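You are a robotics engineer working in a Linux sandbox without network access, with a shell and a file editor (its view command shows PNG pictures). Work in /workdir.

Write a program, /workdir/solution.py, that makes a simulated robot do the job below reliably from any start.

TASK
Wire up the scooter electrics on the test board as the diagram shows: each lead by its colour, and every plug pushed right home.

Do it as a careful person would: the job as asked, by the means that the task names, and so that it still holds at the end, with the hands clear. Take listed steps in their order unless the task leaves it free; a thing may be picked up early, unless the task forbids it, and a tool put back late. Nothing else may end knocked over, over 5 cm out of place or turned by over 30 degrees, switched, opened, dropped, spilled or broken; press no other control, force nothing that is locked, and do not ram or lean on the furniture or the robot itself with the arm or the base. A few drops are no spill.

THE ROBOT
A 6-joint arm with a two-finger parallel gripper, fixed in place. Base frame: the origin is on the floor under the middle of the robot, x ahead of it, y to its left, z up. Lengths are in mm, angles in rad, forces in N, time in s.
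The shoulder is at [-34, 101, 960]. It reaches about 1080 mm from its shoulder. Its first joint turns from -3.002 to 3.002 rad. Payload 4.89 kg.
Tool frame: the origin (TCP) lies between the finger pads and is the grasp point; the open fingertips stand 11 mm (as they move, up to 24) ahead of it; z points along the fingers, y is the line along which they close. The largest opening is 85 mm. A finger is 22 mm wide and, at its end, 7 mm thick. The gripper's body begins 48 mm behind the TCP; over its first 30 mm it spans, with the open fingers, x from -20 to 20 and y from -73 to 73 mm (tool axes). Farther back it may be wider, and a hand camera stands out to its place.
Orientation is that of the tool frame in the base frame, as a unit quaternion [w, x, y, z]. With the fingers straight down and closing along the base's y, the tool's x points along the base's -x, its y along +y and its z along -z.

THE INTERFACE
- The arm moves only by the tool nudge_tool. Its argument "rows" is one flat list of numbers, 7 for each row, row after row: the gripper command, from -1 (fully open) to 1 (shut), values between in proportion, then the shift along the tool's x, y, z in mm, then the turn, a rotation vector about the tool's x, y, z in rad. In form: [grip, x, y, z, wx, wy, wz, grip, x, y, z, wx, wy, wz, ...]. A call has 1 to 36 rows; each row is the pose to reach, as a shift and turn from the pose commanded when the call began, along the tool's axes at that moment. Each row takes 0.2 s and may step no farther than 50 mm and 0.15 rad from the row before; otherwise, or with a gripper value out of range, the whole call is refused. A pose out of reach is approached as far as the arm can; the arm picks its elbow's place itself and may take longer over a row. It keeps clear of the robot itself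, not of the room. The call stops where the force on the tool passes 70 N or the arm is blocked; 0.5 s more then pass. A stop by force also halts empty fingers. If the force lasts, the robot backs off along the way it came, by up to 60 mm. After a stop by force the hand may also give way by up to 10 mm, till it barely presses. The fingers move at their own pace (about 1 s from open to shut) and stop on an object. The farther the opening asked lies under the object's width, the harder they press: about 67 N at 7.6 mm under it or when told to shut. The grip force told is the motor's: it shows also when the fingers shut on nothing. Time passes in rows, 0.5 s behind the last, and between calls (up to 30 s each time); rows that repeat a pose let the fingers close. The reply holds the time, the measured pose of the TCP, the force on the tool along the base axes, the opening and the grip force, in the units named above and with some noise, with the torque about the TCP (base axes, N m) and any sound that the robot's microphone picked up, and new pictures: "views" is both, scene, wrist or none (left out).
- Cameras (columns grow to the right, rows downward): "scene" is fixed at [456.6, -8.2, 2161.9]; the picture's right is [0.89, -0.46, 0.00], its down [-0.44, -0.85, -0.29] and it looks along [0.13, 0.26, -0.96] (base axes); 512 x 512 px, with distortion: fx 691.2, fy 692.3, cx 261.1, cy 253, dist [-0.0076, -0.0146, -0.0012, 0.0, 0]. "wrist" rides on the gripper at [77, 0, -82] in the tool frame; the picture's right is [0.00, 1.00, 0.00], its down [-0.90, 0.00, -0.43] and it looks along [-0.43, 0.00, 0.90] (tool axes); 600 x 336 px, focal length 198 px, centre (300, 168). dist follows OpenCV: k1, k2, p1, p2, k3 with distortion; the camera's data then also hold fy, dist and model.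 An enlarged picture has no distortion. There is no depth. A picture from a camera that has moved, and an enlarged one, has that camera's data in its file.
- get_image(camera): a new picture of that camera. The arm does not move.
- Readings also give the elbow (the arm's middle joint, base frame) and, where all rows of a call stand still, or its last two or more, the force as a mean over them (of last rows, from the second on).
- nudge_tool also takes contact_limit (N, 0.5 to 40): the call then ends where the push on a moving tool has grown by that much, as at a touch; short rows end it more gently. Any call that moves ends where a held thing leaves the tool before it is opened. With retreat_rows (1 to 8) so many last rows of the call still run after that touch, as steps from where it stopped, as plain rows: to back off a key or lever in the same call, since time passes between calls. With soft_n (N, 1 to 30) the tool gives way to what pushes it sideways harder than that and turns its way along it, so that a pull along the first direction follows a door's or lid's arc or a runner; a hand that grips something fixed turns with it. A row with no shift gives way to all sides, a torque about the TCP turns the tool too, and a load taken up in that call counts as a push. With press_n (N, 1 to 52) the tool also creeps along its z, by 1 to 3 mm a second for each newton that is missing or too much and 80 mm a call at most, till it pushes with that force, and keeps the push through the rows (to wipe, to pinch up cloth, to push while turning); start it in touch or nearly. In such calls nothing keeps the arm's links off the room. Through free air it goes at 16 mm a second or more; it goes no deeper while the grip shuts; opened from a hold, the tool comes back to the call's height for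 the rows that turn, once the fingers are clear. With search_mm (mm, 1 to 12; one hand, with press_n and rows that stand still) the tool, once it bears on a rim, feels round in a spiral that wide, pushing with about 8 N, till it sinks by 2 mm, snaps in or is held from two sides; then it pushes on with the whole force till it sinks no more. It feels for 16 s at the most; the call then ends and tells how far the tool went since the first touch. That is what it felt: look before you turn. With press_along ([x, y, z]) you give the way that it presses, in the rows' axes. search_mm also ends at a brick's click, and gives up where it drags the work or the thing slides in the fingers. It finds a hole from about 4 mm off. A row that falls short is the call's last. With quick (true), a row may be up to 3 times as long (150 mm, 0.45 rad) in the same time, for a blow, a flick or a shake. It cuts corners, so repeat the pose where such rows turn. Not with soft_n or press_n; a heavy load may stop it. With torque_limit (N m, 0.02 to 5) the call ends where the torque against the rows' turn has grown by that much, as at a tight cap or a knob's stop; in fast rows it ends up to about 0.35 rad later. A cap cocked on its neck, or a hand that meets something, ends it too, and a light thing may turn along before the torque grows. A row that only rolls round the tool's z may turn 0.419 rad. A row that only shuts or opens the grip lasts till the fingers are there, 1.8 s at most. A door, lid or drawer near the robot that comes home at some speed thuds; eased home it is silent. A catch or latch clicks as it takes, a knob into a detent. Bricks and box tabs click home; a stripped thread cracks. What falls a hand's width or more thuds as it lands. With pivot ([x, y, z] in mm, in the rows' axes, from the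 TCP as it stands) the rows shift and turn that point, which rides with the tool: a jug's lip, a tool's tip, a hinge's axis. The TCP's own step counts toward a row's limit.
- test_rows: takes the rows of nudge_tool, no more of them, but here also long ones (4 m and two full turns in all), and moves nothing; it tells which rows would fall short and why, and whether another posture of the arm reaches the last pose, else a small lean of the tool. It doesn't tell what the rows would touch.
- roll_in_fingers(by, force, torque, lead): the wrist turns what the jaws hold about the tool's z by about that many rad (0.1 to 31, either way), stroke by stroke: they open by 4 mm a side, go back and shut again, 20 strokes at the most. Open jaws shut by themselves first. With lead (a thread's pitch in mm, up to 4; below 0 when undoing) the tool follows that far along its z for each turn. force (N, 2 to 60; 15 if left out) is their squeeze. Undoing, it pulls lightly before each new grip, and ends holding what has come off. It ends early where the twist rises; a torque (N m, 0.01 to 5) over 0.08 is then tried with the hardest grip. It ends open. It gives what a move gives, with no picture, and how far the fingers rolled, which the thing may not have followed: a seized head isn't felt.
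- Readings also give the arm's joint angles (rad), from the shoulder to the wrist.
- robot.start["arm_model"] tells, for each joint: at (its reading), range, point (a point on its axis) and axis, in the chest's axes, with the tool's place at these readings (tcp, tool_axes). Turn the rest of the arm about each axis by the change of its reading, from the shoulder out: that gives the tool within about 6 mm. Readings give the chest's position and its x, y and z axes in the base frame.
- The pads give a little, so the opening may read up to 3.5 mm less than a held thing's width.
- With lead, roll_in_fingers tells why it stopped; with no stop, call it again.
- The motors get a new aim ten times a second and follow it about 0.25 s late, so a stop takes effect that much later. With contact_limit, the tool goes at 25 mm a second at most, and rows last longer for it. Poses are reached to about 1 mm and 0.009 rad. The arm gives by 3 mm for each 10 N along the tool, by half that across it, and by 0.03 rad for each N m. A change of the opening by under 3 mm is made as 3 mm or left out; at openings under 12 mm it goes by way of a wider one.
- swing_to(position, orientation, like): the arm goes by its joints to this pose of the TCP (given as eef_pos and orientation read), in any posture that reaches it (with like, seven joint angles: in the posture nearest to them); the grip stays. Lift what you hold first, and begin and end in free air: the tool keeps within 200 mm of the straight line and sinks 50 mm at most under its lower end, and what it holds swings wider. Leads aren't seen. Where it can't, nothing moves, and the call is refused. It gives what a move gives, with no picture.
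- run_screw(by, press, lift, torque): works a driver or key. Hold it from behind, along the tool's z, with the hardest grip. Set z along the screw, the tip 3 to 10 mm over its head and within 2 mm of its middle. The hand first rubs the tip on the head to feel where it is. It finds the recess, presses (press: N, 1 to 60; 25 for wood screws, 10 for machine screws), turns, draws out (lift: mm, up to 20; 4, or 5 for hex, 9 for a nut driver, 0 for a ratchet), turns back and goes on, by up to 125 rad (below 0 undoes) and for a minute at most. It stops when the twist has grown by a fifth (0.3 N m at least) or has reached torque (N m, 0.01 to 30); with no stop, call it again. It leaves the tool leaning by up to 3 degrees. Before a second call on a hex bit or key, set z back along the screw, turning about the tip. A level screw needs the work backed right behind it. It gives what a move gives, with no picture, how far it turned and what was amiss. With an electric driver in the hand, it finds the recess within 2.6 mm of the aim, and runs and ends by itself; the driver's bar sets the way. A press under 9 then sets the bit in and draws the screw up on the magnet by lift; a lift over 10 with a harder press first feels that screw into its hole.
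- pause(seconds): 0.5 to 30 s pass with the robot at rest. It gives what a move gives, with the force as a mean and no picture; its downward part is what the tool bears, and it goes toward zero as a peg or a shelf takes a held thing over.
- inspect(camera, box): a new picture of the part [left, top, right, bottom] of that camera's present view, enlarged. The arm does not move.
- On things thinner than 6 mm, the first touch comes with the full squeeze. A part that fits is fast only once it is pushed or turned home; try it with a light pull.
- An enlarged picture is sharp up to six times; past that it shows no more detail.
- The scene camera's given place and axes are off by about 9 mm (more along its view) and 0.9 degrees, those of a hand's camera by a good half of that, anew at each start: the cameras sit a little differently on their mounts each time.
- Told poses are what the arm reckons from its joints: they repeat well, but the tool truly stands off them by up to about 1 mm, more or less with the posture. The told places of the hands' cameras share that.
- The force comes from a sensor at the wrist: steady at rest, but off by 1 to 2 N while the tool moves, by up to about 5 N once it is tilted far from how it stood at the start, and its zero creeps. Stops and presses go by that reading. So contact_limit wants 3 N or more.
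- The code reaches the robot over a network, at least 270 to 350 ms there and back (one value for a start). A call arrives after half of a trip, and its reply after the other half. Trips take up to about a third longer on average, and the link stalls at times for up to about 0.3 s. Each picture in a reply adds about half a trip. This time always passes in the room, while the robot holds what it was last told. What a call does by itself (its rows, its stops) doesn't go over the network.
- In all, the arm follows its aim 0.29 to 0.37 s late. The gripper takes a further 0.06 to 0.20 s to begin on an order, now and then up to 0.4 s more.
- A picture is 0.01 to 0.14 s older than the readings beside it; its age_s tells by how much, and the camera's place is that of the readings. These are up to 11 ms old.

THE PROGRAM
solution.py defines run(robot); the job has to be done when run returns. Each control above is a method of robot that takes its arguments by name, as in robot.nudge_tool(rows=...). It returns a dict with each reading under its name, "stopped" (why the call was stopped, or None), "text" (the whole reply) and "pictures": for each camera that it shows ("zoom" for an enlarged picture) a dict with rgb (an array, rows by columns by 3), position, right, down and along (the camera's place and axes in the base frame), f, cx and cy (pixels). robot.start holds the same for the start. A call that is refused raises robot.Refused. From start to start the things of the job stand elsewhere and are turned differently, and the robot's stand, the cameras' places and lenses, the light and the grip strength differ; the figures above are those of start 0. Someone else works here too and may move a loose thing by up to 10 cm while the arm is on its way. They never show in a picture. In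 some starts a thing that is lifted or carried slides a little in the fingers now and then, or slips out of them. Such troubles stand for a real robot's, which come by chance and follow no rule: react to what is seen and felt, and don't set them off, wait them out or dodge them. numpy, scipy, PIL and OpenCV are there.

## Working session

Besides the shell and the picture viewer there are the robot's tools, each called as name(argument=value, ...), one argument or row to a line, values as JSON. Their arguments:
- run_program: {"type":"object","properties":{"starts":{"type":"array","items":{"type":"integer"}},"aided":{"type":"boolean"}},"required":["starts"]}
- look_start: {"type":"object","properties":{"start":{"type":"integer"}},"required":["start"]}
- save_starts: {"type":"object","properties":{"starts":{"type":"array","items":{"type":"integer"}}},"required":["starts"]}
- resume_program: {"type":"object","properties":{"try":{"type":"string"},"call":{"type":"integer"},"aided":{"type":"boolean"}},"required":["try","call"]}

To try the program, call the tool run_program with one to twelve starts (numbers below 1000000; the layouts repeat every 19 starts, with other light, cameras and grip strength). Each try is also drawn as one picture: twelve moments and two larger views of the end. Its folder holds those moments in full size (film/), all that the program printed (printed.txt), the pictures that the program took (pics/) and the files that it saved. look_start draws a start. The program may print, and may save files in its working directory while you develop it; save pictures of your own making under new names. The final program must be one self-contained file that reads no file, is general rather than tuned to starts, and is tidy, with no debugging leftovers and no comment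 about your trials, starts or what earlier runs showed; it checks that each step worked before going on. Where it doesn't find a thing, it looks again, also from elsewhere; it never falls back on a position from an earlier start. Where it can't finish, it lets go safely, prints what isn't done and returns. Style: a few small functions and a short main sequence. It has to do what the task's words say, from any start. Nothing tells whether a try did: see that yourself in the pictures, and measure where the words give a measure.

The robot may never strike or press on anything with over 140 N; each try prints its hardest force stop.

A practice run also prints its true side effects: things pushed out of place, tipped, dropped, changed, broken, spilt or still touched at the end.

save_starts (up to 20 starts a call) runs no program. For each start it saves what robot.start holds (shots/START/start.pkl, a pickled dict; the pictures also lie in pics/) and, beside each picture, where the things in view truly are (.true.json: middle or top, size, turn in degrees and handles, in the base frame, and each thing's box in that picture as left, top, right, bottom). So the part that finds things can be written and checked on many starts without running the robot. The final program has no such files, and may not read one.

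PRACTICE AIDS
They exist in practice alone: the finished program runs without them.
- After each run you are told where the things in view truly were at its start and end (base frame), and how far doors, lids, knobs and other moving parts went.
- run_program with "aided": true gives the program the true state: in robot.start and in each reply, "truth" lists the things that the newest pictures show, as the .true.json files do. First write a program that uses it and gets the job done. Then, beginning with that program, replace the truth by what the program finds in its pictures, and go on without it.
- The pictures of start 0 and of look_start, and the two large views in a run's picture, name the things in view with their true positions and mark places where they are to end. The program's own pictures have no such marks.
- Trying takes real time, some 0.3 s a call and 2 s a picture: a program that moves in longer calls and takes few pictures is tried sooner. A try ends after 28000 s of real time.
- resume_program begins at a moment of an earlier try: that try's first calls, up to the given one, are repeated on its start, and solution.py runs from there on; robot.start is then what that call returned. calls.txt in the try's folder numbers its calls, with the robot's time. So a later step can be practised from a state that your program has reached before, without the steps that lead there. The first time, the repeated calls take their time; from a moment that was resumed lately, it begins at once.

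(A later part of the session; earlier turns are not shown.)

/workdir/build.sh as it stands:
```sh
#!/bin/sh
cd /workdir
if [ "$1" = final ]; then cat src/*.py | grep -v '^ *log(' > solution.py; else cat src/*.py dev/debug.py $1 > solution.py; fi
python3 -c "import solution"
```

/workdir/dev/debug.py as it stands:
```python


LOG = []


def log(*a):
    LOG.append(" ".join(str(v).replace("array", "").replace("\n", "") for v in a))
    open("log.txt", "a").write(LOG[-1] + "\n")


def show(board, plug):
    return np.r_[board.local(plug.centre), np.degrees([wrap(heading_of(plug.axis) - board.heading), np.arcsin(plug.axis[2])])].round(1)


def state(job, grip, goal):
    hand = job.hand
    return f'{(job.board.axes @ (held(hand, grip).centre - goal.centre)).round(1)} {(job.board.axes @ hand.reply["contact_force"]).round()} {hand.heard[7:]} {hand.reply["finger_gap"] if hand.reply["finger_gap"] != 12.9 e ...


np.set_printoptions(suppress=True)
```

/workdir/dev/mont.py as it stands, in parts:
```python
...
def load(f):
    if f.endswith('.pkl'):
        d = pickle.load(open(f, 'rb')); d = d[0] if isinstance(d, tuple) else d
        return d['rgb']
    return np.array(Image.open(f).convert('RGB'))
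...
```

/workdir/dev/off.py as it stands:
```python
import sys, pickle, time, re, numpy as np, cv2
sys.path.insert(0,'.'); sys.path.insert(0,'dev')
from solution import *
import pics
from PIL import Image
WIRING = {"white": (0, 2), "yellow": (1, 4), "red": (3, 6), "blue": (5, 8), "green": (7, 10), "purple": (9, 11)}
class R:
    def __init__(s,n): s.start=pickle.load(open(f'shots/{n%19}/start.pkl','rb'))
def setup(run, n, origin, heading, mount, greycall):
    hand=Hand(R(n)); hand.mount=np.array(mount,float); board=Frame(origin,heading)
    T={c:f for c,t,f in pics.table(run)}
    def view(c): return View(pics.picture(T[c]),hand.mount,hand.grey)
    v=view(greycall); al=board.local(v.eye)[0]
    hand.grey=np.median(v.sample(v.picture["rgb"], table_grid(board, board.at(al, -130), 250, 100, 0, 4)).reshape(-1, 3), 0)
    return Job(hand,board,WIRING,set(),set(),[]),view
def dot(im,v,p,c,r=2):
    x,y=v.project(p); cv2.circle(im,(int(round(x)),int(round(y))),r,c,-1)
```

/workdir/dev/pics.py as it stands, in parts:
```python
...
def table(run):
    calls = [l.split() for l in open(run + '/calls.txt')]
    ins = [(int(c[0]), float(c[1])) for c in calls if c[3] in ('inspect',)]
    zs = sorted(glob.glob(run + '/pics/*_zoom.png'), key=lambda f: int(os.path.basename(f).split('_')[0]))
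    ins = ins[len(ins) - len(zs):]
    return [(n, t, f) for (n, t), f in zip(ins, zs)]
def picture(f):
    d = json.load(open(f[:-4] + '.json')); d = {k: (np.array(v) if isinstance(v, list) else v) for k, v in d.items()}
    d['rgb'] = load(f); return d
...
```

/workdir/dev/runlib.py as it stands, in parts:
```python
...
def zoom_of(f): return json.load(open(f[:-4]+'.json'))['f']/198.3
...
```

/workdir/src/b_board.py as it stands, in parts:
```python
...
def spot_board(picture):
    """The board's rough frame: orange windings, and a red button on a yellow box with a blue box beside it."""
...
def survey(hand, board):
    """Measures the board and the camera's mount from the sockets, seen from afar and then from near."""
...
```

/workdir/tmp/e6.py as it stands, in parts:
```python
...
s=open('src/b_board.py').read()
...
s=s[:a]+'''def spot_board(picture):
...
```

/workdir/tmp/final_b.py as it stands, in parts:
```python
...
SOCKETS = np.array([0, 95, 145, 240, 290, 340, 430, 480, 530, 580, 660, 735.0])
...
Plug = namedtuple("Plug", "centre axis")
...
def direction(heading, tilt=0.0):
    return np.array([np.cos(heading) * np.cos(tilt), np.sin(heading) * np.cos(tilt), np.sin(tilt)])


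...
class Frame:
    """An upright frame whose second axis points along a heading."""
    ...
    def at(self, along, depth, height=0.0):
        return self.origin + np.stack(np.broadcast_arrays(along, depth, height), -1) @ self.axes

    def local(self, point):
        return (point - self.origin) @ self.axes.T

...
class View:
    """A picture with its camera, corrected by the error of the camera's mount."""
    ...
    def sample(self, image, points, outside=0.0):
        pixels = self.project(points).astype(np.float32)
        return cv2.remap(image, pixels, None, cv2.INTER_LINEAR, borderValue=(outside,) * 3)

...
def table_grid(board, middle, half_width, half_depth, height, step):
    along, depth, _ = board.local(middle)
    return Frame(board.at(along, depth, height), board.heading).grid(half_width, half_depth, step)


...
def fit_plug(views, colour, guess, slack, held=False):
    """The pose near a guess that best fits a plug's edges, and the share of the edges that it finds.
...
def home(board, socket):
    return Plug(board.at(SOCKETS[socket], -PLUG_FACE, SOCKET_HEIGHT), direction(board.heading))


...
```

View /workdir/tmp/m.png

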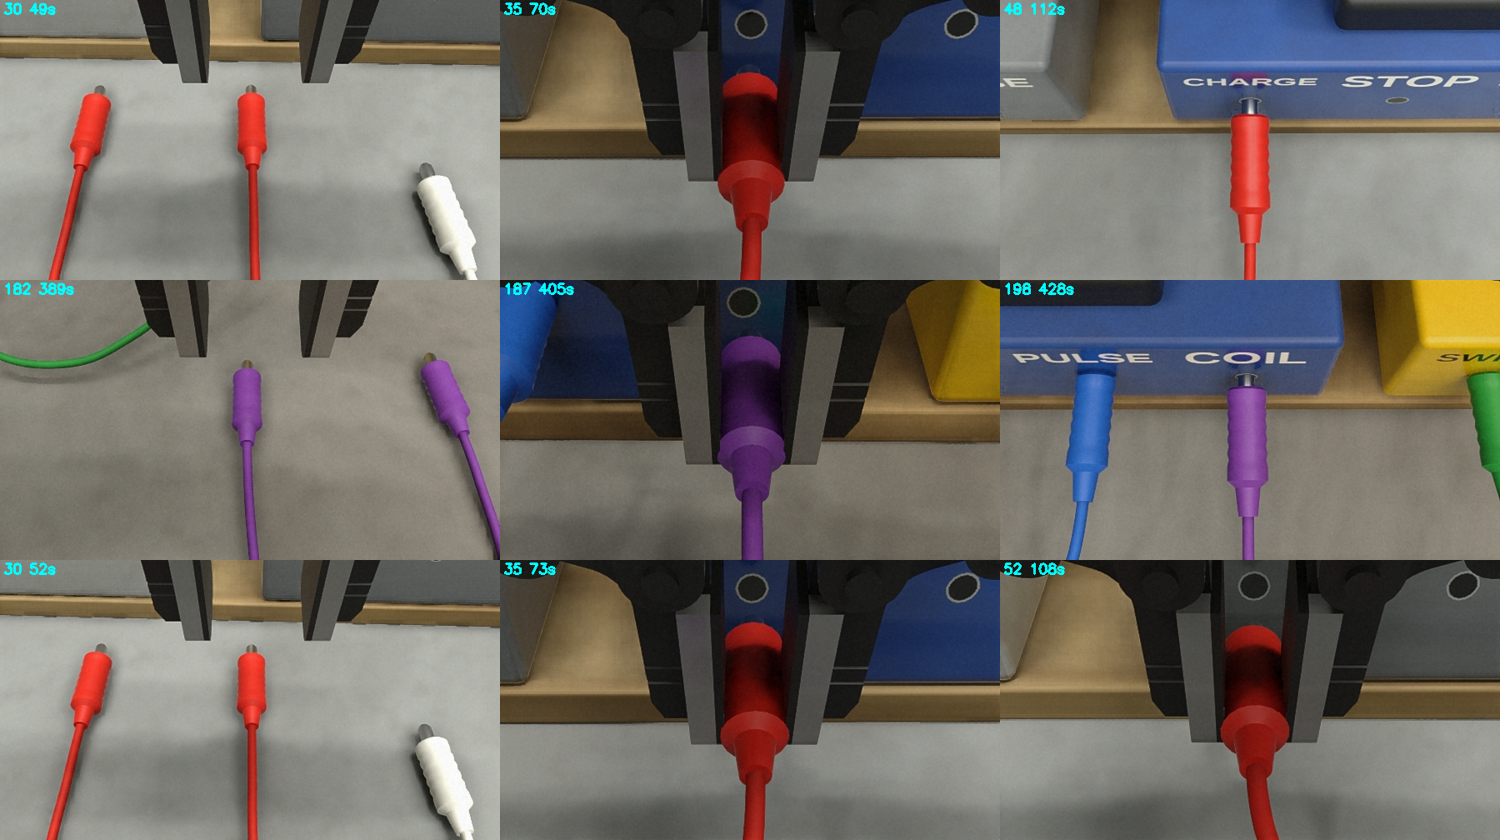

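```bash
cd /workdir && ./build.sh final && cat > dev/t33.py <<'E'
from off import *
import glob, json, cv2, os
cv2.setNumThreads(1)
from multiprocessing import Pool
from runlib import zoom_of
class H:
    def __init__(s,ps): s.ps=list(ps)
    def move(s,*a): pass
    def vantage(s,*a): pass
    def look(s,*a): return View(s.ps.pop(0))
def prep(run):
    c='tmp/prep_'+os.path.basename(run)+'.pkl'
    if os.path.exists(c): return pickle.load(open(c,'rb'))
    T=pics.table(run); h=H([pics.picture(f) for c_,t,f in T[:9]])
    b=survey(h,spot_board(pics.picture(run+'/pics/000_scene.png')))
    v=View(pics.picture(T[9][2]),h.mount)
    grey=np.median(v.sample(v.picture["rgb"], table_grid(b, b.at(200, -130), 250, 100, 0, 4)).reshape(-1, 3), 0)
    pickle.dump((b.origin,b.heading,h.mount,grey),open(c,'wb')); return b.origin,b.heading,h.mount,grey
def one(run):
    T=pics.table(run)
    if len(T)<60: return []
    o,hd,mount,grey=prep(run); b=Frame(o,hd)
    times={int(l.split()[0]):float(l.split()[1]) for l in open(run+'/calls.txt')}
    out=[]
    for k,(c,t,f) in enumerate(T):
        if abs(zoom_of(f)-3.8)<0.1:
            v=View(pics.picture(f),mount,grey); s=np.abs(SOCKETS-b.local(v.eye)[0]).argmin(); col=next(k for k,e in WIRING.items() if s in e)
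            g=Plug(home(b,s).centre-22*direction(hd),direction(hd)); row=[]
            for slack in ([3,2.5,0.8,0.015,0.15],[3,6,6,0.015,0.3]):
                p,sh=max((fit_plug([v],col,Plug(g.centre,direction(hd,tilt)),slack,held=True) for tilt in (0,-.25,.25)),key=lambda x:x[1])
                row.append(np.r_[(p.centre-g.centre)@b.axes.T,np.degrees(np.arcsin(p.axis[2])),sh])
            out.append((os.path.basename(run),c,col,s,row,times[c+3]-times[c+2]>6,T[k+1][0]-c))
    return out
if __name__=='__main__':
  with Pool(2) as P:
    A=sum(P.map(one,sorted(glob.glob('runs/030_*')+glob.glob('runs/025_*')+glob.glob('runs/031_*'))),[])
  pickle.dump(A,open('tmp/t33.pkl','wb'))
  np.set_printoptions(precision=1,suppress=True,linewidth=200)
  X=np.array([np.r_[a[4][0],a[4][1]] for a in A]); print(len(A),'median',np.median(X,0),'mad',1.48*np.median(np.abs(X-np.median(X,0)),0))
  for a in A:
    if a[5] or a[6]>9 or np.abs(a[4][0][:3]-np.median(X,0)[:3]).max()>1.3 or abs(a[4][0][3])>5: print(*a[:4],a[4][0],a[4][1],'search' if a[5] else '',a[6])
E
time python3 dev/t33.py
```

```text
280 median [-0.2 -0.5 -0.2 -1.2  1.  -0.2 -0.2 -0.4 -1.1  1. ] mad [1.  0.9 0.2 0.5 0.1 1.  0.9 0.7 0.5 0. ]
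025_start179 141 green 7 [ 0.3  0.8  0.2 -1.   1. ] [ 0.3  0.7  0.3 -1.1  1. ]  8
025_start179 210 purple 11 [ 0.3 -2.2 -0.8 -0.9  1. ] [ 0.3 -1.2 -1.3 -0.6  1. ]  8
025_start219 35 red 6 [-0.7 -0.8  0.3 -6.8  0.9] [-0.8 -5.4  4.  -8.3  1. ]  8
025_start219 54 red 3 [ 1.6  0.7  0.1 -3.4  1. ] [ 1.6  0.4  0.4 -3.6  1. ]  8
025_start219 147 green 7 [ 0.7  0.3 -0.2 -1.2  1. ] [ 0.7  0.9 -0.6 -0.9  1. ]  10
025_start259 145 green 7 [-1.6 -0.1 -0.2 -0.5  1. ] [-1.6  0.4 -0.6 -0.2  1. ]  8
025_start259 194 purple 9 [-0.6  0.8  0.4 -2.9  1. ] [-0.6  0.4  0.5 -3.   1. ]  8
025_start299 89 blue 8 [-1.7  0.3 -0.1  1.8  1. ] [-1.7  0.8 -0.4  2.1  1. ]  8
025_start299 108 yellow 4 [-0.9 -3.7 -1.  -6.2  1. ] [-0.9  0.3 -4.3 -4.3  1. ] search 10
025_start338 108 yellow 4 [-0.8 -2.1 -0.3 -1.2  1. ] [-0.8 -1.8 -0.6 -1.   1. ]  8
025_start377 126 yellow 1 [-0.5 -2.3 -0.7 -1.3  1. ] [-0.5 -1.3 -1.4 -0.8  1. ]  8
025_start404 54 red 3 [ 0.3  2.3  0.4 -3.9  1. ] [ 0.3  1.8  0.8 -4.2  1. ]  8
025_start404 92 blue 8 [ 1.1 -2.  -0.7 -1.8  1. ] [ 1.1 -0.8 -1.6 -1.1  1. ]  9
025_start404 129 yellow 1 [ 1.6  0.8 -0.2 -1.3  1. ] [ 1.6  1.4 -0.6 -1.   1. ]  8
025_start404 148 green 7 [ 2.  -0.8 -0.3 -0.8  1. ] [ 2.  -0.1 -0.9 -0.4  1. ]  8
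025_start404 200 purple 9 [ 1.6 -0.1 -0.  -0.6  1. ] [ 1.6 -0.2  0.  -0.7  1. ]  8
025_start404 217 purple 11 [ 1.3 -2.3 -0.4 -1.6  0.9] [ 1.3 -1.9 -0.6 -1.4  0.9]  8
025_start404 250 white 2 [ 2.  -0.   0.  -1.1  0.8] [ 2.  -0.2  0.2 -1.3  0.8]  8
025_start404 267 white 0 [1.5 0.2 0.3 1.5 1. ] [ 1.5 -0.4  0.7  1.2  1. ]  8
025_start446 68 blue 5 [-1.   0.8  0.  -0.8  1. ] [-1.   0.9 -0.  -0.7  1. ]  8
025_start446 105 yellow 4 [-1.4 -2.2 -0.8 -3.   1. ] [-1.4  0.2 -2.7 -1.9  1. ]  8
025_start446 190 purple 9 [-1.7 -0.6 -0.2 -1.1  1. ] [-1.7 -0.2 -0.5 -0.9  1. ]  8
025_start486 71 blue 5 [-0.7 -1.5  0.3 -5.8  0.9] [-0.7 -5.1  3.2 -6.8  1. ]  8
025_start486 211 purple 11 [ 1.2  0.8 -0.  -1.2  1. ] [ 1.2  1.  -0.3 -1.   1. ]  8
030_start100187 54 red 3 [ 1.2  0.1 -0.1 -1.2  1. ] [ 1.2  0.4 -0.3 -1.   1. ]  8
030_start100187 73 blue 5 [ 1.1 -1.2 -0.2 -0.8  1. ] [ 1.1 -1.2 -0.1 -0.8  1. ]  8
030_start100187 92 blue 8 [ 0.6 -1.9  0.3 -5.6  0.9] [ 0.7 -4.7  2.5 -6.7  1. ]  8
030_start100187 123 yellow 4 [ 1.1 -0.3 -0.2 -0.6  1. ] [ 1.1 -0.  -0.4 -0.4  1. ]  8
030_start100187 140 yellow 1 [ 1.5  0.8 -0.  -1.   1. ] [ 1.5  1.  -0.2 -0.9  1. ]  8
030_start100187 211 purple 9 [ 1.4  0.6 -0.  -0.7  1. ] [ 1.4  0.9 -0.2 -0.5  1. ]  8
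030_start100187 278 white 0 [ 1.8 -0.4  0.  -1.3  1. ] [ 1.8 -0.5  0.  -1.4  1. ]  8
030_start300031 35 red 6 [-0.7 -3.4 -1.  -3.4  1. ] [-0.6 -1.  -2.9 -2.2  1. ] search 13
030_start300031 94 red 6 [-1.9  0.4  0.6  6.   1. ] [-2.  -0.8  1.5  5.1  1. ]  8
030_start300031 204 green 7 [-1.6 -1.5 -0.6 -1.3  1. ] [-1.6 -0.3 -1.5 -0.7  1. ]  8
030_start300031 305 white 2 [-0.4 -2.  -0.3 -1.4  1. ] [-0.4 -1.9 -0.4 -1.4  1. ]  8
030_start400013 52 red 3 [ 1.5  0.3 -0.2 -4.6  1. ] [ 1.5  0.7 -0.5 -4.4  1. ]  7
030_start400013 103 yellow 4 [ 0.4 -2.9 -0.6 -1.3  1. ] [ 0.4 -2.  -1.4 -0.8  1. ]  7
030_start400013 119 yellow 1 [ 1.9 -0.3 -0.2 -1.6  1. ] [ 1.9  0.1 -0.5 -1.4  1. ]  7
030_start400013 187 purple 9 [ 1.5  0.2 -0.1 -1.   1. ] [ 1.5  0.3 -0.2 -1.   1. ]  11
030_start400013 296 white 0 [ 1.1 -0.6 -0.2 -1.2  1. ] [ 1.1 -0.4 -0.4 -1.1  1. ]  7
030_start500036 35 red 6 [-1.8  1.4  0.3 -0.8  1. ] [-1.8  1.   0.5 -0.9  1. ]  8
030_start500036 54 red 3 [-1.9 -1.5 -0.2 -1.   0.9] [-1.9 -1.5 -0.2 -1.   0.9]  8
030_start500036 90 blue 8 [-1.4  1.2  0.2  2.2  1. ] [-1.4  1.1  0.2  2.2  1. ]  8
030_start500036 157 green 7 [-1.7 -0.5 -0.5 -1.3  1. ] [-1.7  0.9 -1.5 -0.7  1. ]  8
030_start500036 207 purple 9 [-1.9 -1.4 -0.4 -1.3  1. ] [-1.9 -0.9 -0.8 -1.   1. ]  7
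030_start500036 256 white 2 [-0.3 -0.3  0.1 -5.9  0.8] [-0.3  0.7 -1.6 -0.4  0.8]  8
030_start50031 140 green 7 [ 1.3 -1.5 -0.1 -5.3  0.8] [ 1.2 -2.7  0.9 -6.   0.9]  9
030_start618 73 blue 5 [ 1.2 -1.7 -0.3 -1.9  0.9] [ 1.2 -1.2 -0.6 -1.6  0.9]  8
030_start618 126 yellow 1 [ 1.2  0.5  0.2 -1.3  1. ] [ 1.2  0.1  0.6 -1.5  0.9]  8
030_start700035 90 blue 8 [-1.4  0.9 -0.  -1.7  1. ] [-1.4  1.1 -0.3 -1.6  1. ]  8
030_start700035 126 yellow 1 [-1.5  0.5 -0.1 -1.4  1. ] [-1.6  0.9 -0.5 -1.1  1. ]  8
030_start700035 212 purple 11 [-1.3  1.2  0.1 -0.9  1. ] [-1.3  1.3  0.  -0.8  1. ]  8
030_start75001 35 red 6 [ 0.5 -2.7 -0.4 -1.5  0.9] [ 0.5 -2.5 -0.5 -1.5  0.9]  8
030_start75001 192 purple 9 [ 0.5 -0.6 -0.1 -1.2  1. ] [ 0.5 -0.7  0.  -1.2  1. ]  11
030_start800036 35 red 6 [-0.9  1.3  0.3 -1.2  1. ] [-0.9  1.   0.5 -1.3  1. ]  8
030_start800036 111 yellow 4 [-0.8 -4.1 -0.9 -3.   0.9] [-1.1  0.6 -4.9 -0.8  1. ]  7
030_start800036 215 purple 11 [-0.1  1.3  0.1 -0.7  1. ] [-0.1  1.4 -0.  -0.7  1. ]  8
030_start900018 35 red 6 [-1.8 -1.6 -0.8 -2.1  1. ] [-1.8  0.6 -2.4 -1.2  1. ]  9
030_start900018 112 yellow 4 [-1.1  1.8 -0.  -1.   1. ] [-1.1  2.4 -0.4 -0.7  1. ]  8
030_start900018 217 purple 11 [-0.6  0.8 -0.1 -0.6  1. ] [-0.6  1.2 -0.3 -0.5  1. ]  8
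031_start300031 109 yellow 4 [ 0.2 -2.4  0.1 -6.3  0.9] [ 0.  -6.   2.8 -7.6  1. ]  8
031_start400013 35 red 6 [ 1.4 -0.8  0.1 -1.4  1. ] [ 1.4 -1.3  0.5 -1.6  1. ]  8
031_start400013 52 red 3 [ 2.8  0.2 -0.  -5.   1. ] [ 2.8  0.4 -0.2 -5.   1. ]  8
031_start400013 69 blue 5 [ 1.2  0.1  0.3 -0.6  1. ] [ 1.2 -0.6  0.8 -0.9  1. ]  7
031_start400013 85 blue 8 [ 1.3 -1.7 -0.2 -1.   1. ] [ 1.3 -5.   2.8 -5.7  1. ]  8
031_start400013 104 yellow 4 [ 1.1 -0.5  0.1 -0.8  1. ] [ 1.1 -1.   0.5 -1.   1. ]  7
031_start400013 120 yellow 1 [ 1.7 -0.4 -0.2 -1.1  1. ] [ 1.7 -0.1 -0.4 -1.   1. ]  7
031_start400013 136 green 7 [ 1.3  0.3  0.  -0.4  1. ] [ 1.3  0.4 -0.1 -0.4  1. ]  8
031_start400013 253 white 0 [ 1.4 -1.1 -0.3 -1.6  1. ] [ 1.5 -1.  -0.4 -1.6  1. ]  7
031_start600018 35 red 6 [ 1.  -1.7 -0.  -1.2  0.9] [ 1.1 -6.2  4.6 -7.6  1. ]  10
031_start600018 129 yellow 1 [ 1.5 -0.4 -0.2 -1.3  1. ] [ 1.5  0.1 -0.6 -1.1  1. ]  8
031_start600018 148 green 7 [ 1.6 -0.7 -0.5 -1.5  1. ] [ 1.6  1.2 -2.1 -0.5  1. ]  8
031_start600018 216 purple 11 [ 0.3 -2.3  0.1 -5.1  0.8] [ 0.4 -6.2  3.4 -6.8  0.9]  7
real	1m22.117s
user	2m30.236s
sys	0m5.955s
```

```bash
cd /workdir && ./build.sh final && cp solution.py tmp/final_c.py && awk 'length>120' solution.py | wc -l && grep -n "debug\|open(\|^ *log(" solution.py; python3 -m pyflakes solution.py 2>&1 | head; python3 -c "print([n%19 for n in (11115,22234,33353,44472,55591,66710,77829,88948,111067,222186,333305,444424)])"
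```

```text
0
python3.13: No module named pyflakes
[0, 4, 8, 12, 16, 1, 5, 9, 12, 0, 7, 14]
```

run_program(
  starts=[11115,22234,33353,44472,55591,66710,77829,88948,111067,222186,333305,444424],
)

```text
start 11115: the program ran to its end; ended at 964 s after 520 calls; force stops 2, the hardest at 81 N; side effects: none; picture: runs/032_start11115/film.png
truly, at the start (base frame, mm): yellow lead middle [344.0, 398.0, 741.0]; yellow plug middle [383.0, 488.0, 746.0], turned -44.0 degrees; yellow plug middle [434.0, 438.0, 746.0], turned -44.0 degrees; red lead middle [425.0, 446.0, 743.0]; red plug middle [462.0, 541.0, 746.0], turned -62.0 degrees; red plug middle [495.0, 478.0, 746.0], turned -62.0 degrees; white lead middle [492.0, 375.0, 743.0]; white plug middle [566.0, 440.0, 746.0], turned -70.0 degrees; white plug middle [591.0, 373.0, 746.0], turned -70.0 degrees; purple lead middle [630.0, 226.0, 744.0]; purple plug middle [661.0, 320.0, 746.0], turned -40.0 degrees; purple plug middle [717.0, 274.0, 747.0], turned -40.0 degrees; blue lead middle [682.0, 181.0, 743.0]; blue plug middle [754.0, 249.0, 746.0], turned -67.0 degrees; blue plug middle [781.0, 182.0, 746.0], turned -68.0 degrees; green lead middle [853.0, -8.0, 743.0]
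truly, at the end (base frame, mm): yellow lead middle [522.0, 469.0, 759.0]; yellow plug middle [503.0, 589.0, 781.0], turned -46.0 degrees; yellow plug middle [642.0, 451.0, 782.0], turned -45.0 degrees; red lead middle [628.0, 362.0, 761.0]; red plug middle [606.0, 486.0, 782.0], turned -45.0 degrees; red plug middle [741.0, 352.0, 782.0], turned -45.0 degrees; white lead middle [499.0, 618.0, 801.0]; white plug middle [413.0, 616.0, 750.0], turned -75.0 degrees; white plug middle [448.0, 555.0, 755.0], turned -82.0 degrees; purple lead middle [842.0, 132.0, 770.0]; purple plug middle [957.0, 136.0, 782.0], turned 135.0 degrees; purple plug middle [847.0, 246.0, 782.0], turned 135.0 degrees; blue lead middle [689.0, 293.0, 769.0]; blue plug middle [677.0, 416.0, 782.0], turned -44.0 degrees; blue plug middle [811.0, 281.0, 782.0], turned -45.0 degrees; green lead middle [783.0, 197.0, 767.0]

Setback with the white lead: the fingers cannot get at the plug.
Setback with the white lead: the cord's middle is not free.
Setback with the white lead: the fingers cannot get at the plug.
Setback with the white lead: the fingers cannot get at the plug.
Setback with the white lead: the fingers shut to 12.8 mm.
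Setback with the white lead: the fingers cannot get at the plug.
Setback with the white lead: the fingers cannot get at the plug.
Setback with the white lead: the fingers shut to 12.5 mm.
Setback with the white lead: the fingers cannot get at the plug.
Setback with the white lead: the fingers cannot get at the plug.
Setback with the white lead: the fingers cannot get at the plug.
Setback with the white lead: the fingers cannot get at the plug.
Setback with the white lead: the cord's middle is not free.
Setback with the white lead: the fingers cannot get at the plug.
Setback with the white lead: the fingers cannot get at the plug.
Setback with the white lead: the cord's middle is not free.
Setback with the white lead: the fingers cannot get at the plug.
Setback with the white lead: the fingers cannot get at the plug.
Setback with the white lead: the fingers shut to 7.7 mm.
Setback with the white lead: the fingers cannot get at the plug.
Setback with the white lead: the fingers cannot get at the plug.
Setback with the white lead: the fingers met something on their way down.
Setback with the white lead: the fingers cannot get at the plug.
Setback with the white lead: the fingers cannot get at the plug.
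Setback with the white lead: the fingers cannot get at the plug.
Setback with the white lead: the fingers cannot get at the plug.
Setback with the white lead: the cord's middle is not free.
Setback with the white lead: the fingers cannot get at the plug.
Setback with the white lead: the fingers cannot get at the plug.
Setback with the white lead: the cord's middle is not free.
Setback with the white lead: the fingers cannot get at the plug.
Setback with the white lead: the fingers cannot get at the plug.
Setback with the white lead: the fingers met something on their way down.
Setback with the white lead: the fingers cannot get at the plug.
Setback with the white lead: the fingers cannot get at the plug.
Setback with the white lead: the fingers met something on their way down.
Setback with the white lead: the fingers cannot get at the plug.
Setback with the white lead: the fingers cannot get at the plug.
Not done: these leads are not right home: white.

start 22234: the program ran to its end; ended at 636 s after 291 calls; force stops 0; side effects: none; picture: runs/032_start22234/film.png
truly, at the start (base frame, mm): yellow lead middle [416.0, 409.0, 743.0]; yellow plug middle [430.0, 506.0, 746.0], turned -29.0 degrees; yellow plug middle [492.0, 471.0, 746.0], turned -29.0 degrees; red lead middle [523.0, 375.0, 743.0]; red plug middle [564.0, 465.0, 746.0], turned -46.0 degrees; red plug middle [614.0, 413.0, 746.0], turned -46.0 degrees; white lead middle [611.0, 260.0, 743.0]; white plug middle [659.0, 346.0, 746.0], turned -50.0 degrees; white plug middle [705.0, 291.0, 746.0], turned -50.0 degrees; purple lead middle [715.0, 166.0, 743.0]; purple plug middle [750.0, 258.0, 746.0], turned -42.0 degrees; purple plug middle [803.0, 210.0, 746.0], turned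 -42.0 degrees; blue lead middle [651.0, 114.0, 742.0]; blue plug middle [724.0, 179.0, 747.0], turned -69.0 degrees; blue plug middle [749.0, 113.0, 746.0], turned -69.0 degrees; green lead middle [874.0, 12.0, 743.0]
truly, at the end (base frame, mm): yellow lead middle [590.0, 395.0, 766.0]; yellow plug middle [575.0, 518.0, 782.0], turned -45.0 degrees; yellow plug middle [712.0, 380.0, 782.0], turned -46.0 degrees; red lead middle [690.0, 294.0, 764.0]; red plug middle [677.0, 416.0, 782.0], turned -45.0 degrees; red plug middle [811.0, 281.0, 782.0], turned -45.0 degrees; white lead middle [499.0, 474.0, 764.0]; white plug middle [507.0, 585.0, 782.0], turned -45.0 degrees; white plug middle [610.0, 483.0, 782.0], turned -45.0 degrees; purple lead middle [913.0, 62.0, 765.0]; purple plug middle [918.0, 175.0, 782.0], turned -45.0 degrees; purple plug middle [1027.0, 66.0, 782.0], turned -45.0 degrees; blue lead middle [760.0, 224.0, 766.0]; blue plug middle [748.0, 345.0, 782.0], turned -45.0 degrees; blue plug middle [882.0, 211.0, 782.0], turned -45.0 degrees; green lead middle [854.0, 127.0, 765.0]
All leads are plugged in.

start 33353: the program ran to its end; ended at 620 s after 286 calls; force stops 0; side effects: none; picture: runs/032_start33353/film.png
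truly, at the start (base frame, mm): yellow lead middle [403.0, 422.0, 743.0]; yellow plug middle [440.0, 513.0, 746.0], turned -44.0 degrees; yellow plug middle [492.0, 463.0, 746.0], turned -44.0 degrees; red lead middle [456.0, 337.0, 743.0]; red plug middle [521.0, 411.0, 746.0], turned -62.0 degrees; red plug middle [554.0, 348.0, 746.0], turned -62.0 degrees; white lead middle [557.0, 278.0, 743.0]; white plug middle [637.0, 336.0, 746.0], turned -75.0 degrees; white plug middle [655.0, 267.0, 746.0], turned -75.0 degrees; purple lead middle [759.0, 147.0, 743.0]; purple plug middle [752.0, 245.0, 746.0], turned -17.0 degrees; purple plug middle [821.0, 223.0, 746.0], turned -17.0 degrees; blue lead middle [639.0, 113.0, 742.0]; blue plug middle [704.0, 187.0, 746.0], turned -62.0 degrees; blue plug middle [737.0, 124.0, 747.0], turned -63.0 degrees; green lead middle [854.0, 10.0, 743.0]
truly, at the end (base frame, mm): yellow lead middle [590.0, 395.0, 767.0]; yellow plug middle [575.0, 518.0, 782.0], turned -45.0 degrees; yellow plug middle [712.0, 380.0, 782.0], turned -46.0 degrees; red lead middle [690.0, 294.0, 765.0]; red plug middle [677.0, 416.0, 782.0], turned -45.0 degrees; red plug middle [811.0, 282.0, 782.0], turned -46.0 degrees; white lead middle [499.0, 474.0, 765.0]; white plug middle [507.0, 585.0, 782.0], turned -45.0 degrees; white plug middle [610.0, 483.0, 782.0], turned -45.0 degrees; purple lead middle [913.0, 61.0, 767.0]; purple plug middle [918.0, 175.0, 782.0], turned -45.0 degrees; purple plug middle [1026.0, 64.0, 782.0], turned -44.0 degrees; blue lead middle [759.0, 224.0, 769.0]; blue plug middle [748.0, 345.0, 782.0], turned -45.0 degrees; blue plug middle [882.0, 211.0, 782.0], turned -45.0 degrees; green lead middle [854.0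, 126.0, 767.0]
All leads are plugged in.

start 44472: the program ran to its end; ended at 646 s after 294 calls; force stops 0; side effects: none; picture: runs/032_start44472/film.png
truly, at the start (base frame, mm): yellow lead middle [323.0, 438.0, 743.0]; yellow plug middle [329.0, 537.0, 746.0], turned -25.0 degrees; yellow plug middle [395.0, 507.0, 746.0], turned -25.0 degrees; red lead middle [443.0, 404.0, 743.0]; red plug middle [482.0, 495.0, 746.0], turned -45.0 degrees; red plug middle [533.0, 444.0, 746.0], turned -45.0 degrees; white lead middle [516.0, 294.0, 743.0]; white plug middle [556.0, 384.0, 746.0], turned -46.0 degrees; white plug middle [607.0, 332.0, 746.0], turned -46.0 degrees; purple lead middle [591.0, 187.0, 743.0]; purple plug middle [638.0, 274.0, 746.0], turned -50.0 degrees; purple plug middle [685.0, 219.0, 746.0], turned -50.0 degrees; blue lead middle [673.0, 94.0, 743.0]; blue plug middle [710.0, 186.0, 746.0], turned -43.0 degrees; blue plug middle [762.0, 137.0, 746.0], turned -43.0 degrees; green lead middle [741.0, -24.0, 743.0]
truly, at the end (base frame, mm): yellow lead middle [484.0, 430.0, 766.0]; yellow plug middle [469.0, 553.0, 782.0], turned -45.0 degrees; yellow plug middle [606.0, 416.0, 782.0], turned -46.0 degrees; red lead middle [584.0, 329.0, 764.0]; red plug middle [571.0, 451.0, 782.0], turned -45.0 degrees; red plug middle [705.0, 317.0, 782.0], turned -45.0 degrees; white lead middle [393.0, 509.0, 765.0]; white plug middle [401.0, 621.0, 782.0], turned -45.0 degrees; white plug middle [504.0, 518.0, 782.0], turned -45.0 degrees; purple lead middle [807.0, 97.0, 764.0]; purple plug middle [812.0, 211.0, 782.0], turned -45.0 degrees; purple plug middle [921.0, 100.0, 781.0], turned -44.0 degrees;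 blue lead middle [654.0, 259.0, 766.0]; blue plug middle [642.0, 380.0, 782.0], turned -44.0 degrees; blue plug middle [776.0, 246.0, 782.0], turned -45.0 degrees; green lead middle [748.0, 162.0, 766.0]
All leads are plugged in.

start 55591: the program ran to its end; ended at 732 s after 330 calls; force stops 0; side effects: none; picture: runs/032_start55591/film.png
truly, at the start (base frame, mm): yellow lead middle [304.0, 411.0, 743.0]; yellow plug middle [299.0, 509.0, 746.0], turned -18.0 degrees; yellow plug middle [367.0, 486.0, 746.0], turned -18.0 degrees; red lead middle [390.0, 345.0, 743.0]; red plug middle [427.0, 437.0, 746.0], turned -44.0 degrees; red plug middle [479.0, 387.0, 746.0], turned -44.0 degrees; white lead middle [545.0, 213.0, 743.0]; white plug middle [577.0, 306.0, 746.0], turned -40.0 degrees; white plug middle [632.0, 260.0, 746.0], turned -40.0 degrees; purple lead middle [600.0, 222.0, 744.0]; purple plug middle [639.0, 312.0, 746.0], turned -45.0 degrees; purple plug middle [691.0, 261.0, 746.0], turned -45.0 degrees; blue lead middle [705.0, 115.0, 743.0]; blue plug middle [707.0, 214.0, 746.0], turned -23.0 degrees; blue plug middle [774.0, 186.0, 746.0], turned -23.0 degrees; green lead middle [744.0, 38.0, 743.0]
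truly, at the end (base frame, mm): yellow lead middle [484.0, 430.0, 766.0]; yellow plug middle [469.0, 553.0, 782.0], turned -45.0 degrees; yellow plug middle [606.0, 416.0, 782.0], turned -45.0 degrees; red lead middle [584.0, 329.0, 764.0]; red plug middle [571.0, 451.0, 782.0], turned -45.0 degrees; white lead middle [393.0, 509.0, 764.0]; white plug middle [401.0, 621.0, 782.0], turned -45.0 degrees; white plug middle [504.0, 518.0, 782.0], turned -45.0 degrees; purple lead middle [811.0, 96.0, 763.0]; purple plug middle [811.0, 210.0, 783.0], turned -44.0 degrees; purple plug middle [921.0, 101.0, 782.0], turned -45.0 degrees; blue lead middle [654.0, 259.0, 766.0]; blue plug middle [642.0, 380.0, 782.0], turned -44.0 degrees; blue plug middle [776.0, 246.0, 782.0], turned -45.0 degrees; green lead middle [749.0, 163.0, 762.0]; green plug middle [741.0, 281.0, 782.0], turned -44.0 degrees
Setback with the purple lead: the pin did not go in.
All leads are plugged in.

start 66710: the program ran to its end; ended at 643 s after 294 calls; force stops 0; side effects: none; picture: runs/032_start66710/film.png
truly, at the start (base frame, mm): yellow lead middle [347.0, 301.0, 743.0]; yellow plug middle [406.0, 380.0, 746.0], turned -58.0 degrees; yellow plug middle [444.0, 319.0, 746.0], turned -58.0 degrees; red lead middle [513.0, 255.0, 743.0]; red plug middle [533.0, 352.0, 746.0], turned -33.0 degrees; red plug middle [593.0, 313.0, 746.0], turned -33.0 degrees; white lead middle [571.0, 175.0, 743.0]; white plug middle [631.0, 253.0, 746.0], turned -59.0 degrees; white plug middle [669.0, 192.0, 746.0], turned -59.0 degrees; purple lead middle [686.0, 51.0, 743.0]; purple plug middle [708.0, 146.0, 746.0], turned -35.0 degrees; purple plug middle [768.0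, 105.0, 746.0], turned -35.0 degrees; blue lead middle [782.0, -51.0, 743.0]; blue plug middle [808.0, 44.0, 746.0], turned -36.0 degrees; blue plug middle [866.0, 1.0, 746.0], turned -36.0 degrees; green lead middle [866.0, -129.0, 743.0]
truly, at the end (base frame, mm): yellow lead middle [555.0, 288.0, 767.0]; yellow plug middle [539.0, 412.0, 782.0], turned -45.0 degrees; yellow plug middle [677.0, 274.0, 782.0], turned -45.0 degrees; red lead middle [655.0, 188.0, 764.0]; red plug middle [642.0, 310.0, 782.0], turned -45.0 degrees; red plug middle [776.0, 175.0, 782.0], turned -45.0 degrees; white lead middle [464.0, 368.0, 764.0]; white plug middle [472.0, 479.0, 782.0], turned -45.0 degrees; white plug middle [575.0, 377.0, 782.0], turned -45.0 degrees; purple lead middle [878.0, -44.0, 766.0]; purple plug middle [882.0, 69.0, 782.0], turned -45.0 degrees; purple plug middle [992.0, -40.0, 782.0], turned -45.0 degrees; blue lead middle [724.0, 118.0, 767.0]; blue plug middle [713.0, 239.0, 782.0], turned -45.0 degrees; blue plug middle [847.0, 105.0, 782.0], turned -45.0 degrees; green lead middle [818.0, 20.0, 768.0]
All leads are plugged in.

start 77829: the program ran to its end; ended at 633 s after 298 calls; force stops 0; side effects: none; picture: runs/032_start77829/film.png
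truly, at the start (base frame, mm): yellow lead middle [289.0, 332.0, 742.0]; yellow plug middle [353.0, 407.0, 746.0], turned -62.0 degrees; yellow plug middle [387.0, 344.0, 746.0], turned -62.0 degrees; red lead middle [471.0, 266.0, 743.0]; red plug middle [488.0, 364.0, 746.0], turned -32.0 degrees; red plug middle [550.0, 326.0, 746.0], turned -32.0 degrees; white lead middle [536.0, 211.0, 743.0]; white plug middle [604.0, 282.0, 746.0], turned -65.0 degrees; white plug middle [634.0, 217.0, 746.0], turned -65.0 degrees; purple lead middle [617.0, 130.0, 743.0]; purple plug middle [686.0, 200.0, 746.0], turned -66.0 degrees; purple plug middle [715.0, 134.0, 746.0], turned -66.0 degrees; blue lead middle [671.0, -5.0, 743.0]; blue plug middle [751.0, 53.0, 746.0], turned -75.0 degrees; blue plug middle [769.0, -17.0, 746.0], turned -75.0 degrees; green lead middle [791.0, -133.0, 743.0]
truly, at the end (base frame, mm): yellow lead middle [555.0, 289.0, 766.0]; yellow plug middle [539.0, 412.0, 782.0], turned -45.0 degrees; yellow plug middle [677.0, 274.0, 782.0], turned -45.0 degrees; red lead middle [654.0, 188.0, 764.0]; red plug middle [642.0, 310.0, 782.0], turned -45.0 degrees; red plug middle [776.0, 175.0, 782.0], turned -46.0 degrees; white lead middle [464.0, 368.0, 764.0]; white plug middle [472.0, 479.0, 781.0], turned -45.0 degrees; white plug middle [575.0, 377.0, 782.0], turned -45.0 degrees; purple lead middle [878.0, -44.0, 765.0]; purple plug middle [882.0, 69.0, 782.0], turned -45.0 degrees; purple plug middle [992.0, -40.0, 782.0], turned -45.0 degrees; blue lead middle [724.0, 117.0, 768.0]; blue plug middle [713.0, 239.0, 782.0], turned -44.0 degrees; blue plug middle [847.0, 105.0, 782.0], turned -45.0 degrees; green lead middle [819.0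, 21.0, 766.0]
All leads are plugged in.

start 88948: the program ran to its end; ended at 615 s after 292 calls; force stops 0; side effects: none; picture: runs/032_start88948/film.png
truly, at the start (base frame, mm): yellow lead middle [359.0, 606.0, 743.0]; yellow plug middle [399.0, 696.0, 746.0], turned -45.0 degrees; yellow plug middle [450.0, 645.0, 746.0], turned -45.0 degrees; red lead middle [510.0, 311.0, 741.0]; red plug middle [510.0, 410.0, 746.0], turned -22.0 degrees; red plug middle [577.0, 384.0, 747.0], turned -22.0 degrees; white lead middle [593.0, 367.0, 743.0]; white plug middle [604.0, 465.0, 746.0], turned -28.0 degrees; white plug middle [668.0, 431.0, 746.0], turned -28.0 degrees; purple lead middle [671.0, 306.0, 743.0]; purple plug middle [734.0, 382.0, 746.0], turned -61.0 degrees; purple plug middle [769.0, 319.0, 746.0], turned -61.0 degrees; blue lead middle [762.0, 169.0, 743.0]; blue plug middle [804.0, 255.0, 746.0], turned -44.0 degrees; blue plug middle [856.0, 204.0, 746.0], turned -44.0 degrees; green lead middle [741.0, 76.0, 741.0]
truly, at the end (base frame, mm): yellow lead middle [555.0, 501.0, 766.0]; yellow plug middle [539.0, 624.0, 782.0], turned -45.0 degrees; yellow plug middle [677.0, 486.0, 782.0], turned -45.0 degrees; red lead middle [655.0, 400.0, 764.0]; red plug middle [642.0, 522.0, 782.0], turned -45.0 degrees; red plug middle [776.0, 388.0, 782.0], turned -46.0 degrees; white lead middle [463.0, 580.0, 765.0]; white plug middle [472.0, 691.0, 782.0], turned -46.0 degrees; white plug middle [574.0, 589.0, 782.0], turned -45.0 degrees; purple lead middle [878.0, 168.0, 765.0]; purple plug middle [882.0, 281.0, 782.0], turned -45.0 degrees; purple plug middle [992.0, 172.0, 782.0], turned -45.0 degrees;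 blue lead middle [724.0, 331.0, 766.0]; blue plug middle [713.0, 451.0, 782.0], turned -44.0 degrees; blue plug middle [847.0, 317.0, 782.0], turned -45.0 degrees; green lead middle [818.0, 233.0, 766.0]
All leads are plugged in.

start 111067: the program ran to its end; ended at 629 s after 295 calls; force stops 0; side effects: none; picture: runs/032_start111067/film.png
truly, at the start (base frame, mm): yellow lead middle [323.0, 438.0, 743.0]; yellow plug middle [329.0, 537.0, 746.0], turned -25.0 degrees; yellow plug middle [395.0, 507.0, 746.0], turned -25.0 degrees; red lead middle [443.0, 404.0, 743.0]; red plug middle [482.0, 495.0, 746.0], turned -45.0 degrees; red plug middle [533.0, 444.0, 746.0], turned -45.0 degrees; white lead middle [516.0, 294.0, 743.0]; white plug middle [556.0, 384.0, 746.0], turned -46.0 degrees; white plug middle [607.0, 332.0, 746.0], turned -46.0 degrees; purple lead middle [591.0, 187.0, 743.0]; purple plug middle [638.0, 274.0, 746.0], turned -50.0 degrees; purple plug middle [685.0, 219.0, 746.0], turned -50.0 degrees; blue lead middle [673.0, 94.0, 743.0]; blue plug middle [710.0, 186.0, 746.0], turned -43.0 degrees; blue plug middle [762.0, 137.0, 746.0], turned -43.0 degrees; green lead middle [741.0, -24.0, 743.0]
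truly, at the end (base frame, mm): yellow lead middle [484.0, 430.0, 766.0]; yellow plug middle [468.0, 553.0, 782.0], turned -45.0 degrees; yellow plug middle [606.0, 416.0, 782.0], turned -45.0 degrees; red lead middle [584.0, 329.0, 763.0]; red plug middle [571.0, 451.0, 782.0], turned -45.0 degrees; red plug middle [705.0, 317.0, 782.0], turned -45.0 degrees; white lead middle [393.0, 509.0, 764.0]; white plug middle [401.0, 621.0, 782.0], turned -45.0 degrees; white plug middle [504.0, 518.0, 782.0], turned -45.0 degrees; purple lead middle [811.0, 95.0, 763.0]; purple plug middle [811.0, 211.0, 782.0], turned -45.0 degrees; purple plug middle [921.0, 100.0, 782.0], turned -45.0 degrees; blue lead middle [654.0, 259.0, 765.0]; blue plug middle [642.0, 380.0, 782.0], turned -44.0 degrees; blue plug middle [776.0, 246.0, 782.0], turned -45.0 degrees; green lead middle [749.0, 163.0, 762.0]
All leads are plugged in.

start 222186: the program ran to its end; ended at 654 s after 309 calls; force stops 0; side effects: none; picture: runs/032_start222186/film.png
truly, at the start (base frame, mm): yellow lead middle [344.0, 398.0, 741.0]; yellow plug middle [383.0, 488.0, 746.0], turned -44.0 degrees; yellow plug middle [434.0, 438.0, 746.0], turned -44.0 degrees; red lead middle [425.0, 446.0, 743.0]; red plug middle [462.0, 541.0, 746.0], turned -62.0 degrees; red plug middle [495.0, 478.0, 746.0], turned -62.0 degrees; white lead middle [492.0, 375.0, 743.0]; white plug middle [566.0, 440.0, 746.0], turned -70.0 degrees; white plug middle [591.0, 373.0, 746.0], turned -70.0 degrees; purple lead middle [630.0, 226.0, 744.0]; purple plug middle [661.0, 320.0, 746.0], turned -40.0 degrees; purple plug middle [717.0, 274.0, 747.0], turned -40.0 degrees; blue lead middle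 [682.0, 181.0, 743.0]; blue plug middle [754.0, 249.0, 746.0], turned -67.0 degrees; blue plug middle [781.0, 182.0, 746.0], turned -68.0 degrees; green lead middle [853.0, -8.0, 743.0]
truly, at the end (base frame, mm): yellow lead middle [520.0, 466.0, 766.0]; yellow plug middle [504.0, 589.0, 782.0], turned -45.0 degrees; yellow plug middle [642.0, 451.0, 782.0], turned -46.0 degrees; red lead middle [628.0, 363.0, 761.0]; red plug middle [606.0, 486.0, 782.0], turned -45.0 degrees; red plug middle [741.0, 352.0, 782.0], turned -45.0 degrees; white lead middle [428.0, 544.0, 765.0]; white plug middle [437.0, 656.0, 782.0], turned -45.0 degrees; white plug middle [539.0, 553.0, 782.0], turned -45.0 degrees; purple lead middle [843.0, 131.0, 771.0]; purple plug middle [957.0, 136.0, 782.0], turned 136.0 degrees; purple plug middle [847.0, 246.0, 782.0], turned 135.0 degrees; blue lead middle [690.0, 294.0, 765.0]; blue plug middle [677.0, 415.0, 782.0], turned -44.0 degrees; blue plug middle [811.0, 281.0, 782.0], turned -45.0 degrees; green lead middle [783.0, 197.0, 766.0]
All leads are plugged in.

start 333305: the program ran to its end; ended at 629 s after 304 calls; force stops 0; side effects: none; picture: runs/032_start333305/film.png
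truly, at the start (base frame, mm): yellow lead middle [275.0, 519.0, 743.0]; yellow plug middle [304.0, 613.0, 746.0], turned -39.0 degrees; yellow plug middle [361.0, 568.0, 746.0], turned -39.0 degrees; red lead middle [307.0, 407.0, 743.0]; red plug middle [379.0, 474.0, 746.0], turned -69.0 degrees; red plug middle [405.0, 407.0, 746.0], turned -69.0 degrees; white lead middle [459.0, 327.0, 743.0]; white plug middle [496.0, 419.0, 746.0], turned -43.0 degrees; white plug middle [549.0, 370.0, 746.0], turned -43.0 degrees; purple lead middle [545.0, 226.0, 743.0]; purple plug middle [579.0, 319.0, 746.0], turned -41.0 degrees; purple plug middle [633.0, 271.0, 746.0], turned -41.0 degrees; blue lead middle [602.0, 107.0, 743.0]; blue plug middle [624.0, 203.0, 746.0], turned -34.0 degrees; blue plug middle [684.0, 163.0, 746.0], turned -34.0 degrees; green lead middle [770.0, 46.0, 743.0]
truly, at the end (base frame, mm): yellow lead middle [449.0, 465.0, 766.0]; yellow plug middle [433.0, 589.0, 782.0], turned -45.0 degrees; yellow plug middle [571.0, 451.0, 782.0], turned -46.0 degrees; red lead middle [549.0, 364.0, 764.0]; red plug middle [536.0, 486.0, 782.0], turned -45.0 degrees; red plug middle [670.0, 352.0, 782.0], turned -46.0 degrees; white lead middle [358.0, 545.0, 764.0]; white plug middle [366.0, 656.0, 782.0], turned -45.0 degrees; white plug middle [469.0, 553.0, 782.0], turned -45.0 degrees; purple lead middle [771.0, 133.0, 764.0]; purple plug middle [776.0, 246.0, 782.0], turned -45.0 degrees; purple plug middle [886.0, 136.0, 782.0], turned -45.0 degrees; blue lead middle [619.0, 294.0, 766.0]; blue plug middle [607.0, 415.0, 782.0], turned -44.0 degrees; blue plug middle [741.0, 281.0, 782.0], turned -45.0 degrees; green lead middle [712.0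, 197.0, 766.0]
All leads are plugged in.

start 444424: the program ran to its end; ended at 630 s after 296 calls; force stops 0; side effects: none; picture: runs/032_start444424/film.png
truly, at the start (base frame, mm): yellow lead middle [325.0, 430.0, 743.0]; yellow plug middle [336.0, 528.0, 746.0], turned -27.0 degrees; yellow plug middle [399.0, 495.0, 746.0], turned -27.0 degrees; red lead middle [407.0, 316.0, 743.0]; red plug middle [422.0, 413.0, 746.0], turned -30.0 degrees; red plug middle [484.0, 377.0, 746.0], turned -30.0 degrees; white lead middle [499.0, 175.0, 743.0]; white plug middle [499.0, 274.0, 746.0], turned -21.0 degrees; white plug middle [566.0, 248.0, 746.0], turned -21.0 degrees; purple lead middle [577.0, 134.0, 743.0]; purple plug middle [639.0, 210.0, 746.0], turned -61.0 degrees; purple plug middle [674.0, 148.0, 746.0], turned -61.0 degrees; blue lead middle [695.0, 31.0, 743.0]; blue plug middle [712.0, 127.0, 746.0], turned -31.0 degrees; blue plug middle [774.0, 90.0, 746.0], turned -31.0 degrees; green lead middle [738.0, -94.0, 743.0]
truly, at the end (base frame, mm): yellow lead middle [485.0, 359.0, 766.0]; yellow plug middle [469.0, 483.0, 782.0], turned -45.0 degrees; yellow plug middle [606.0, 345.0, 782.0], turned -46.0 degrees; red lead middle [584.0, 258.0, 764.0]; red plug middle [571.0, 380.0, 782.0], turned -45.0 degrees; red plug middle [705.0, 246.0, 782.0], turned -45.0 degrees; white lead middle [394.0, 438.0, 764.0]; white plug middle [401.0, 550.0, 781.0], turned -46.0 degrees; white plug middle [504.0, 447.0, 782.0], turned -45.0 degrees; purple lead middle [807.0, 26.0, 765.0]; purple plug middle [812.0, 140.0, 782.0], turned -45.0 degrees; purple plug middle [921.0, 30.0, 782.0], turned -45.0 degrees;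 blue lead middle [654.0, 188.0, 766.0]; blue plug middle [642.0, 309.0, 782.0], turned -44.0 degrees; blue plug middle [776.0, 175.0, 782.0], turned -45.0 degrees; green lead middle [748.0, 91.0, 766.0]
All leads are plugged in.
```

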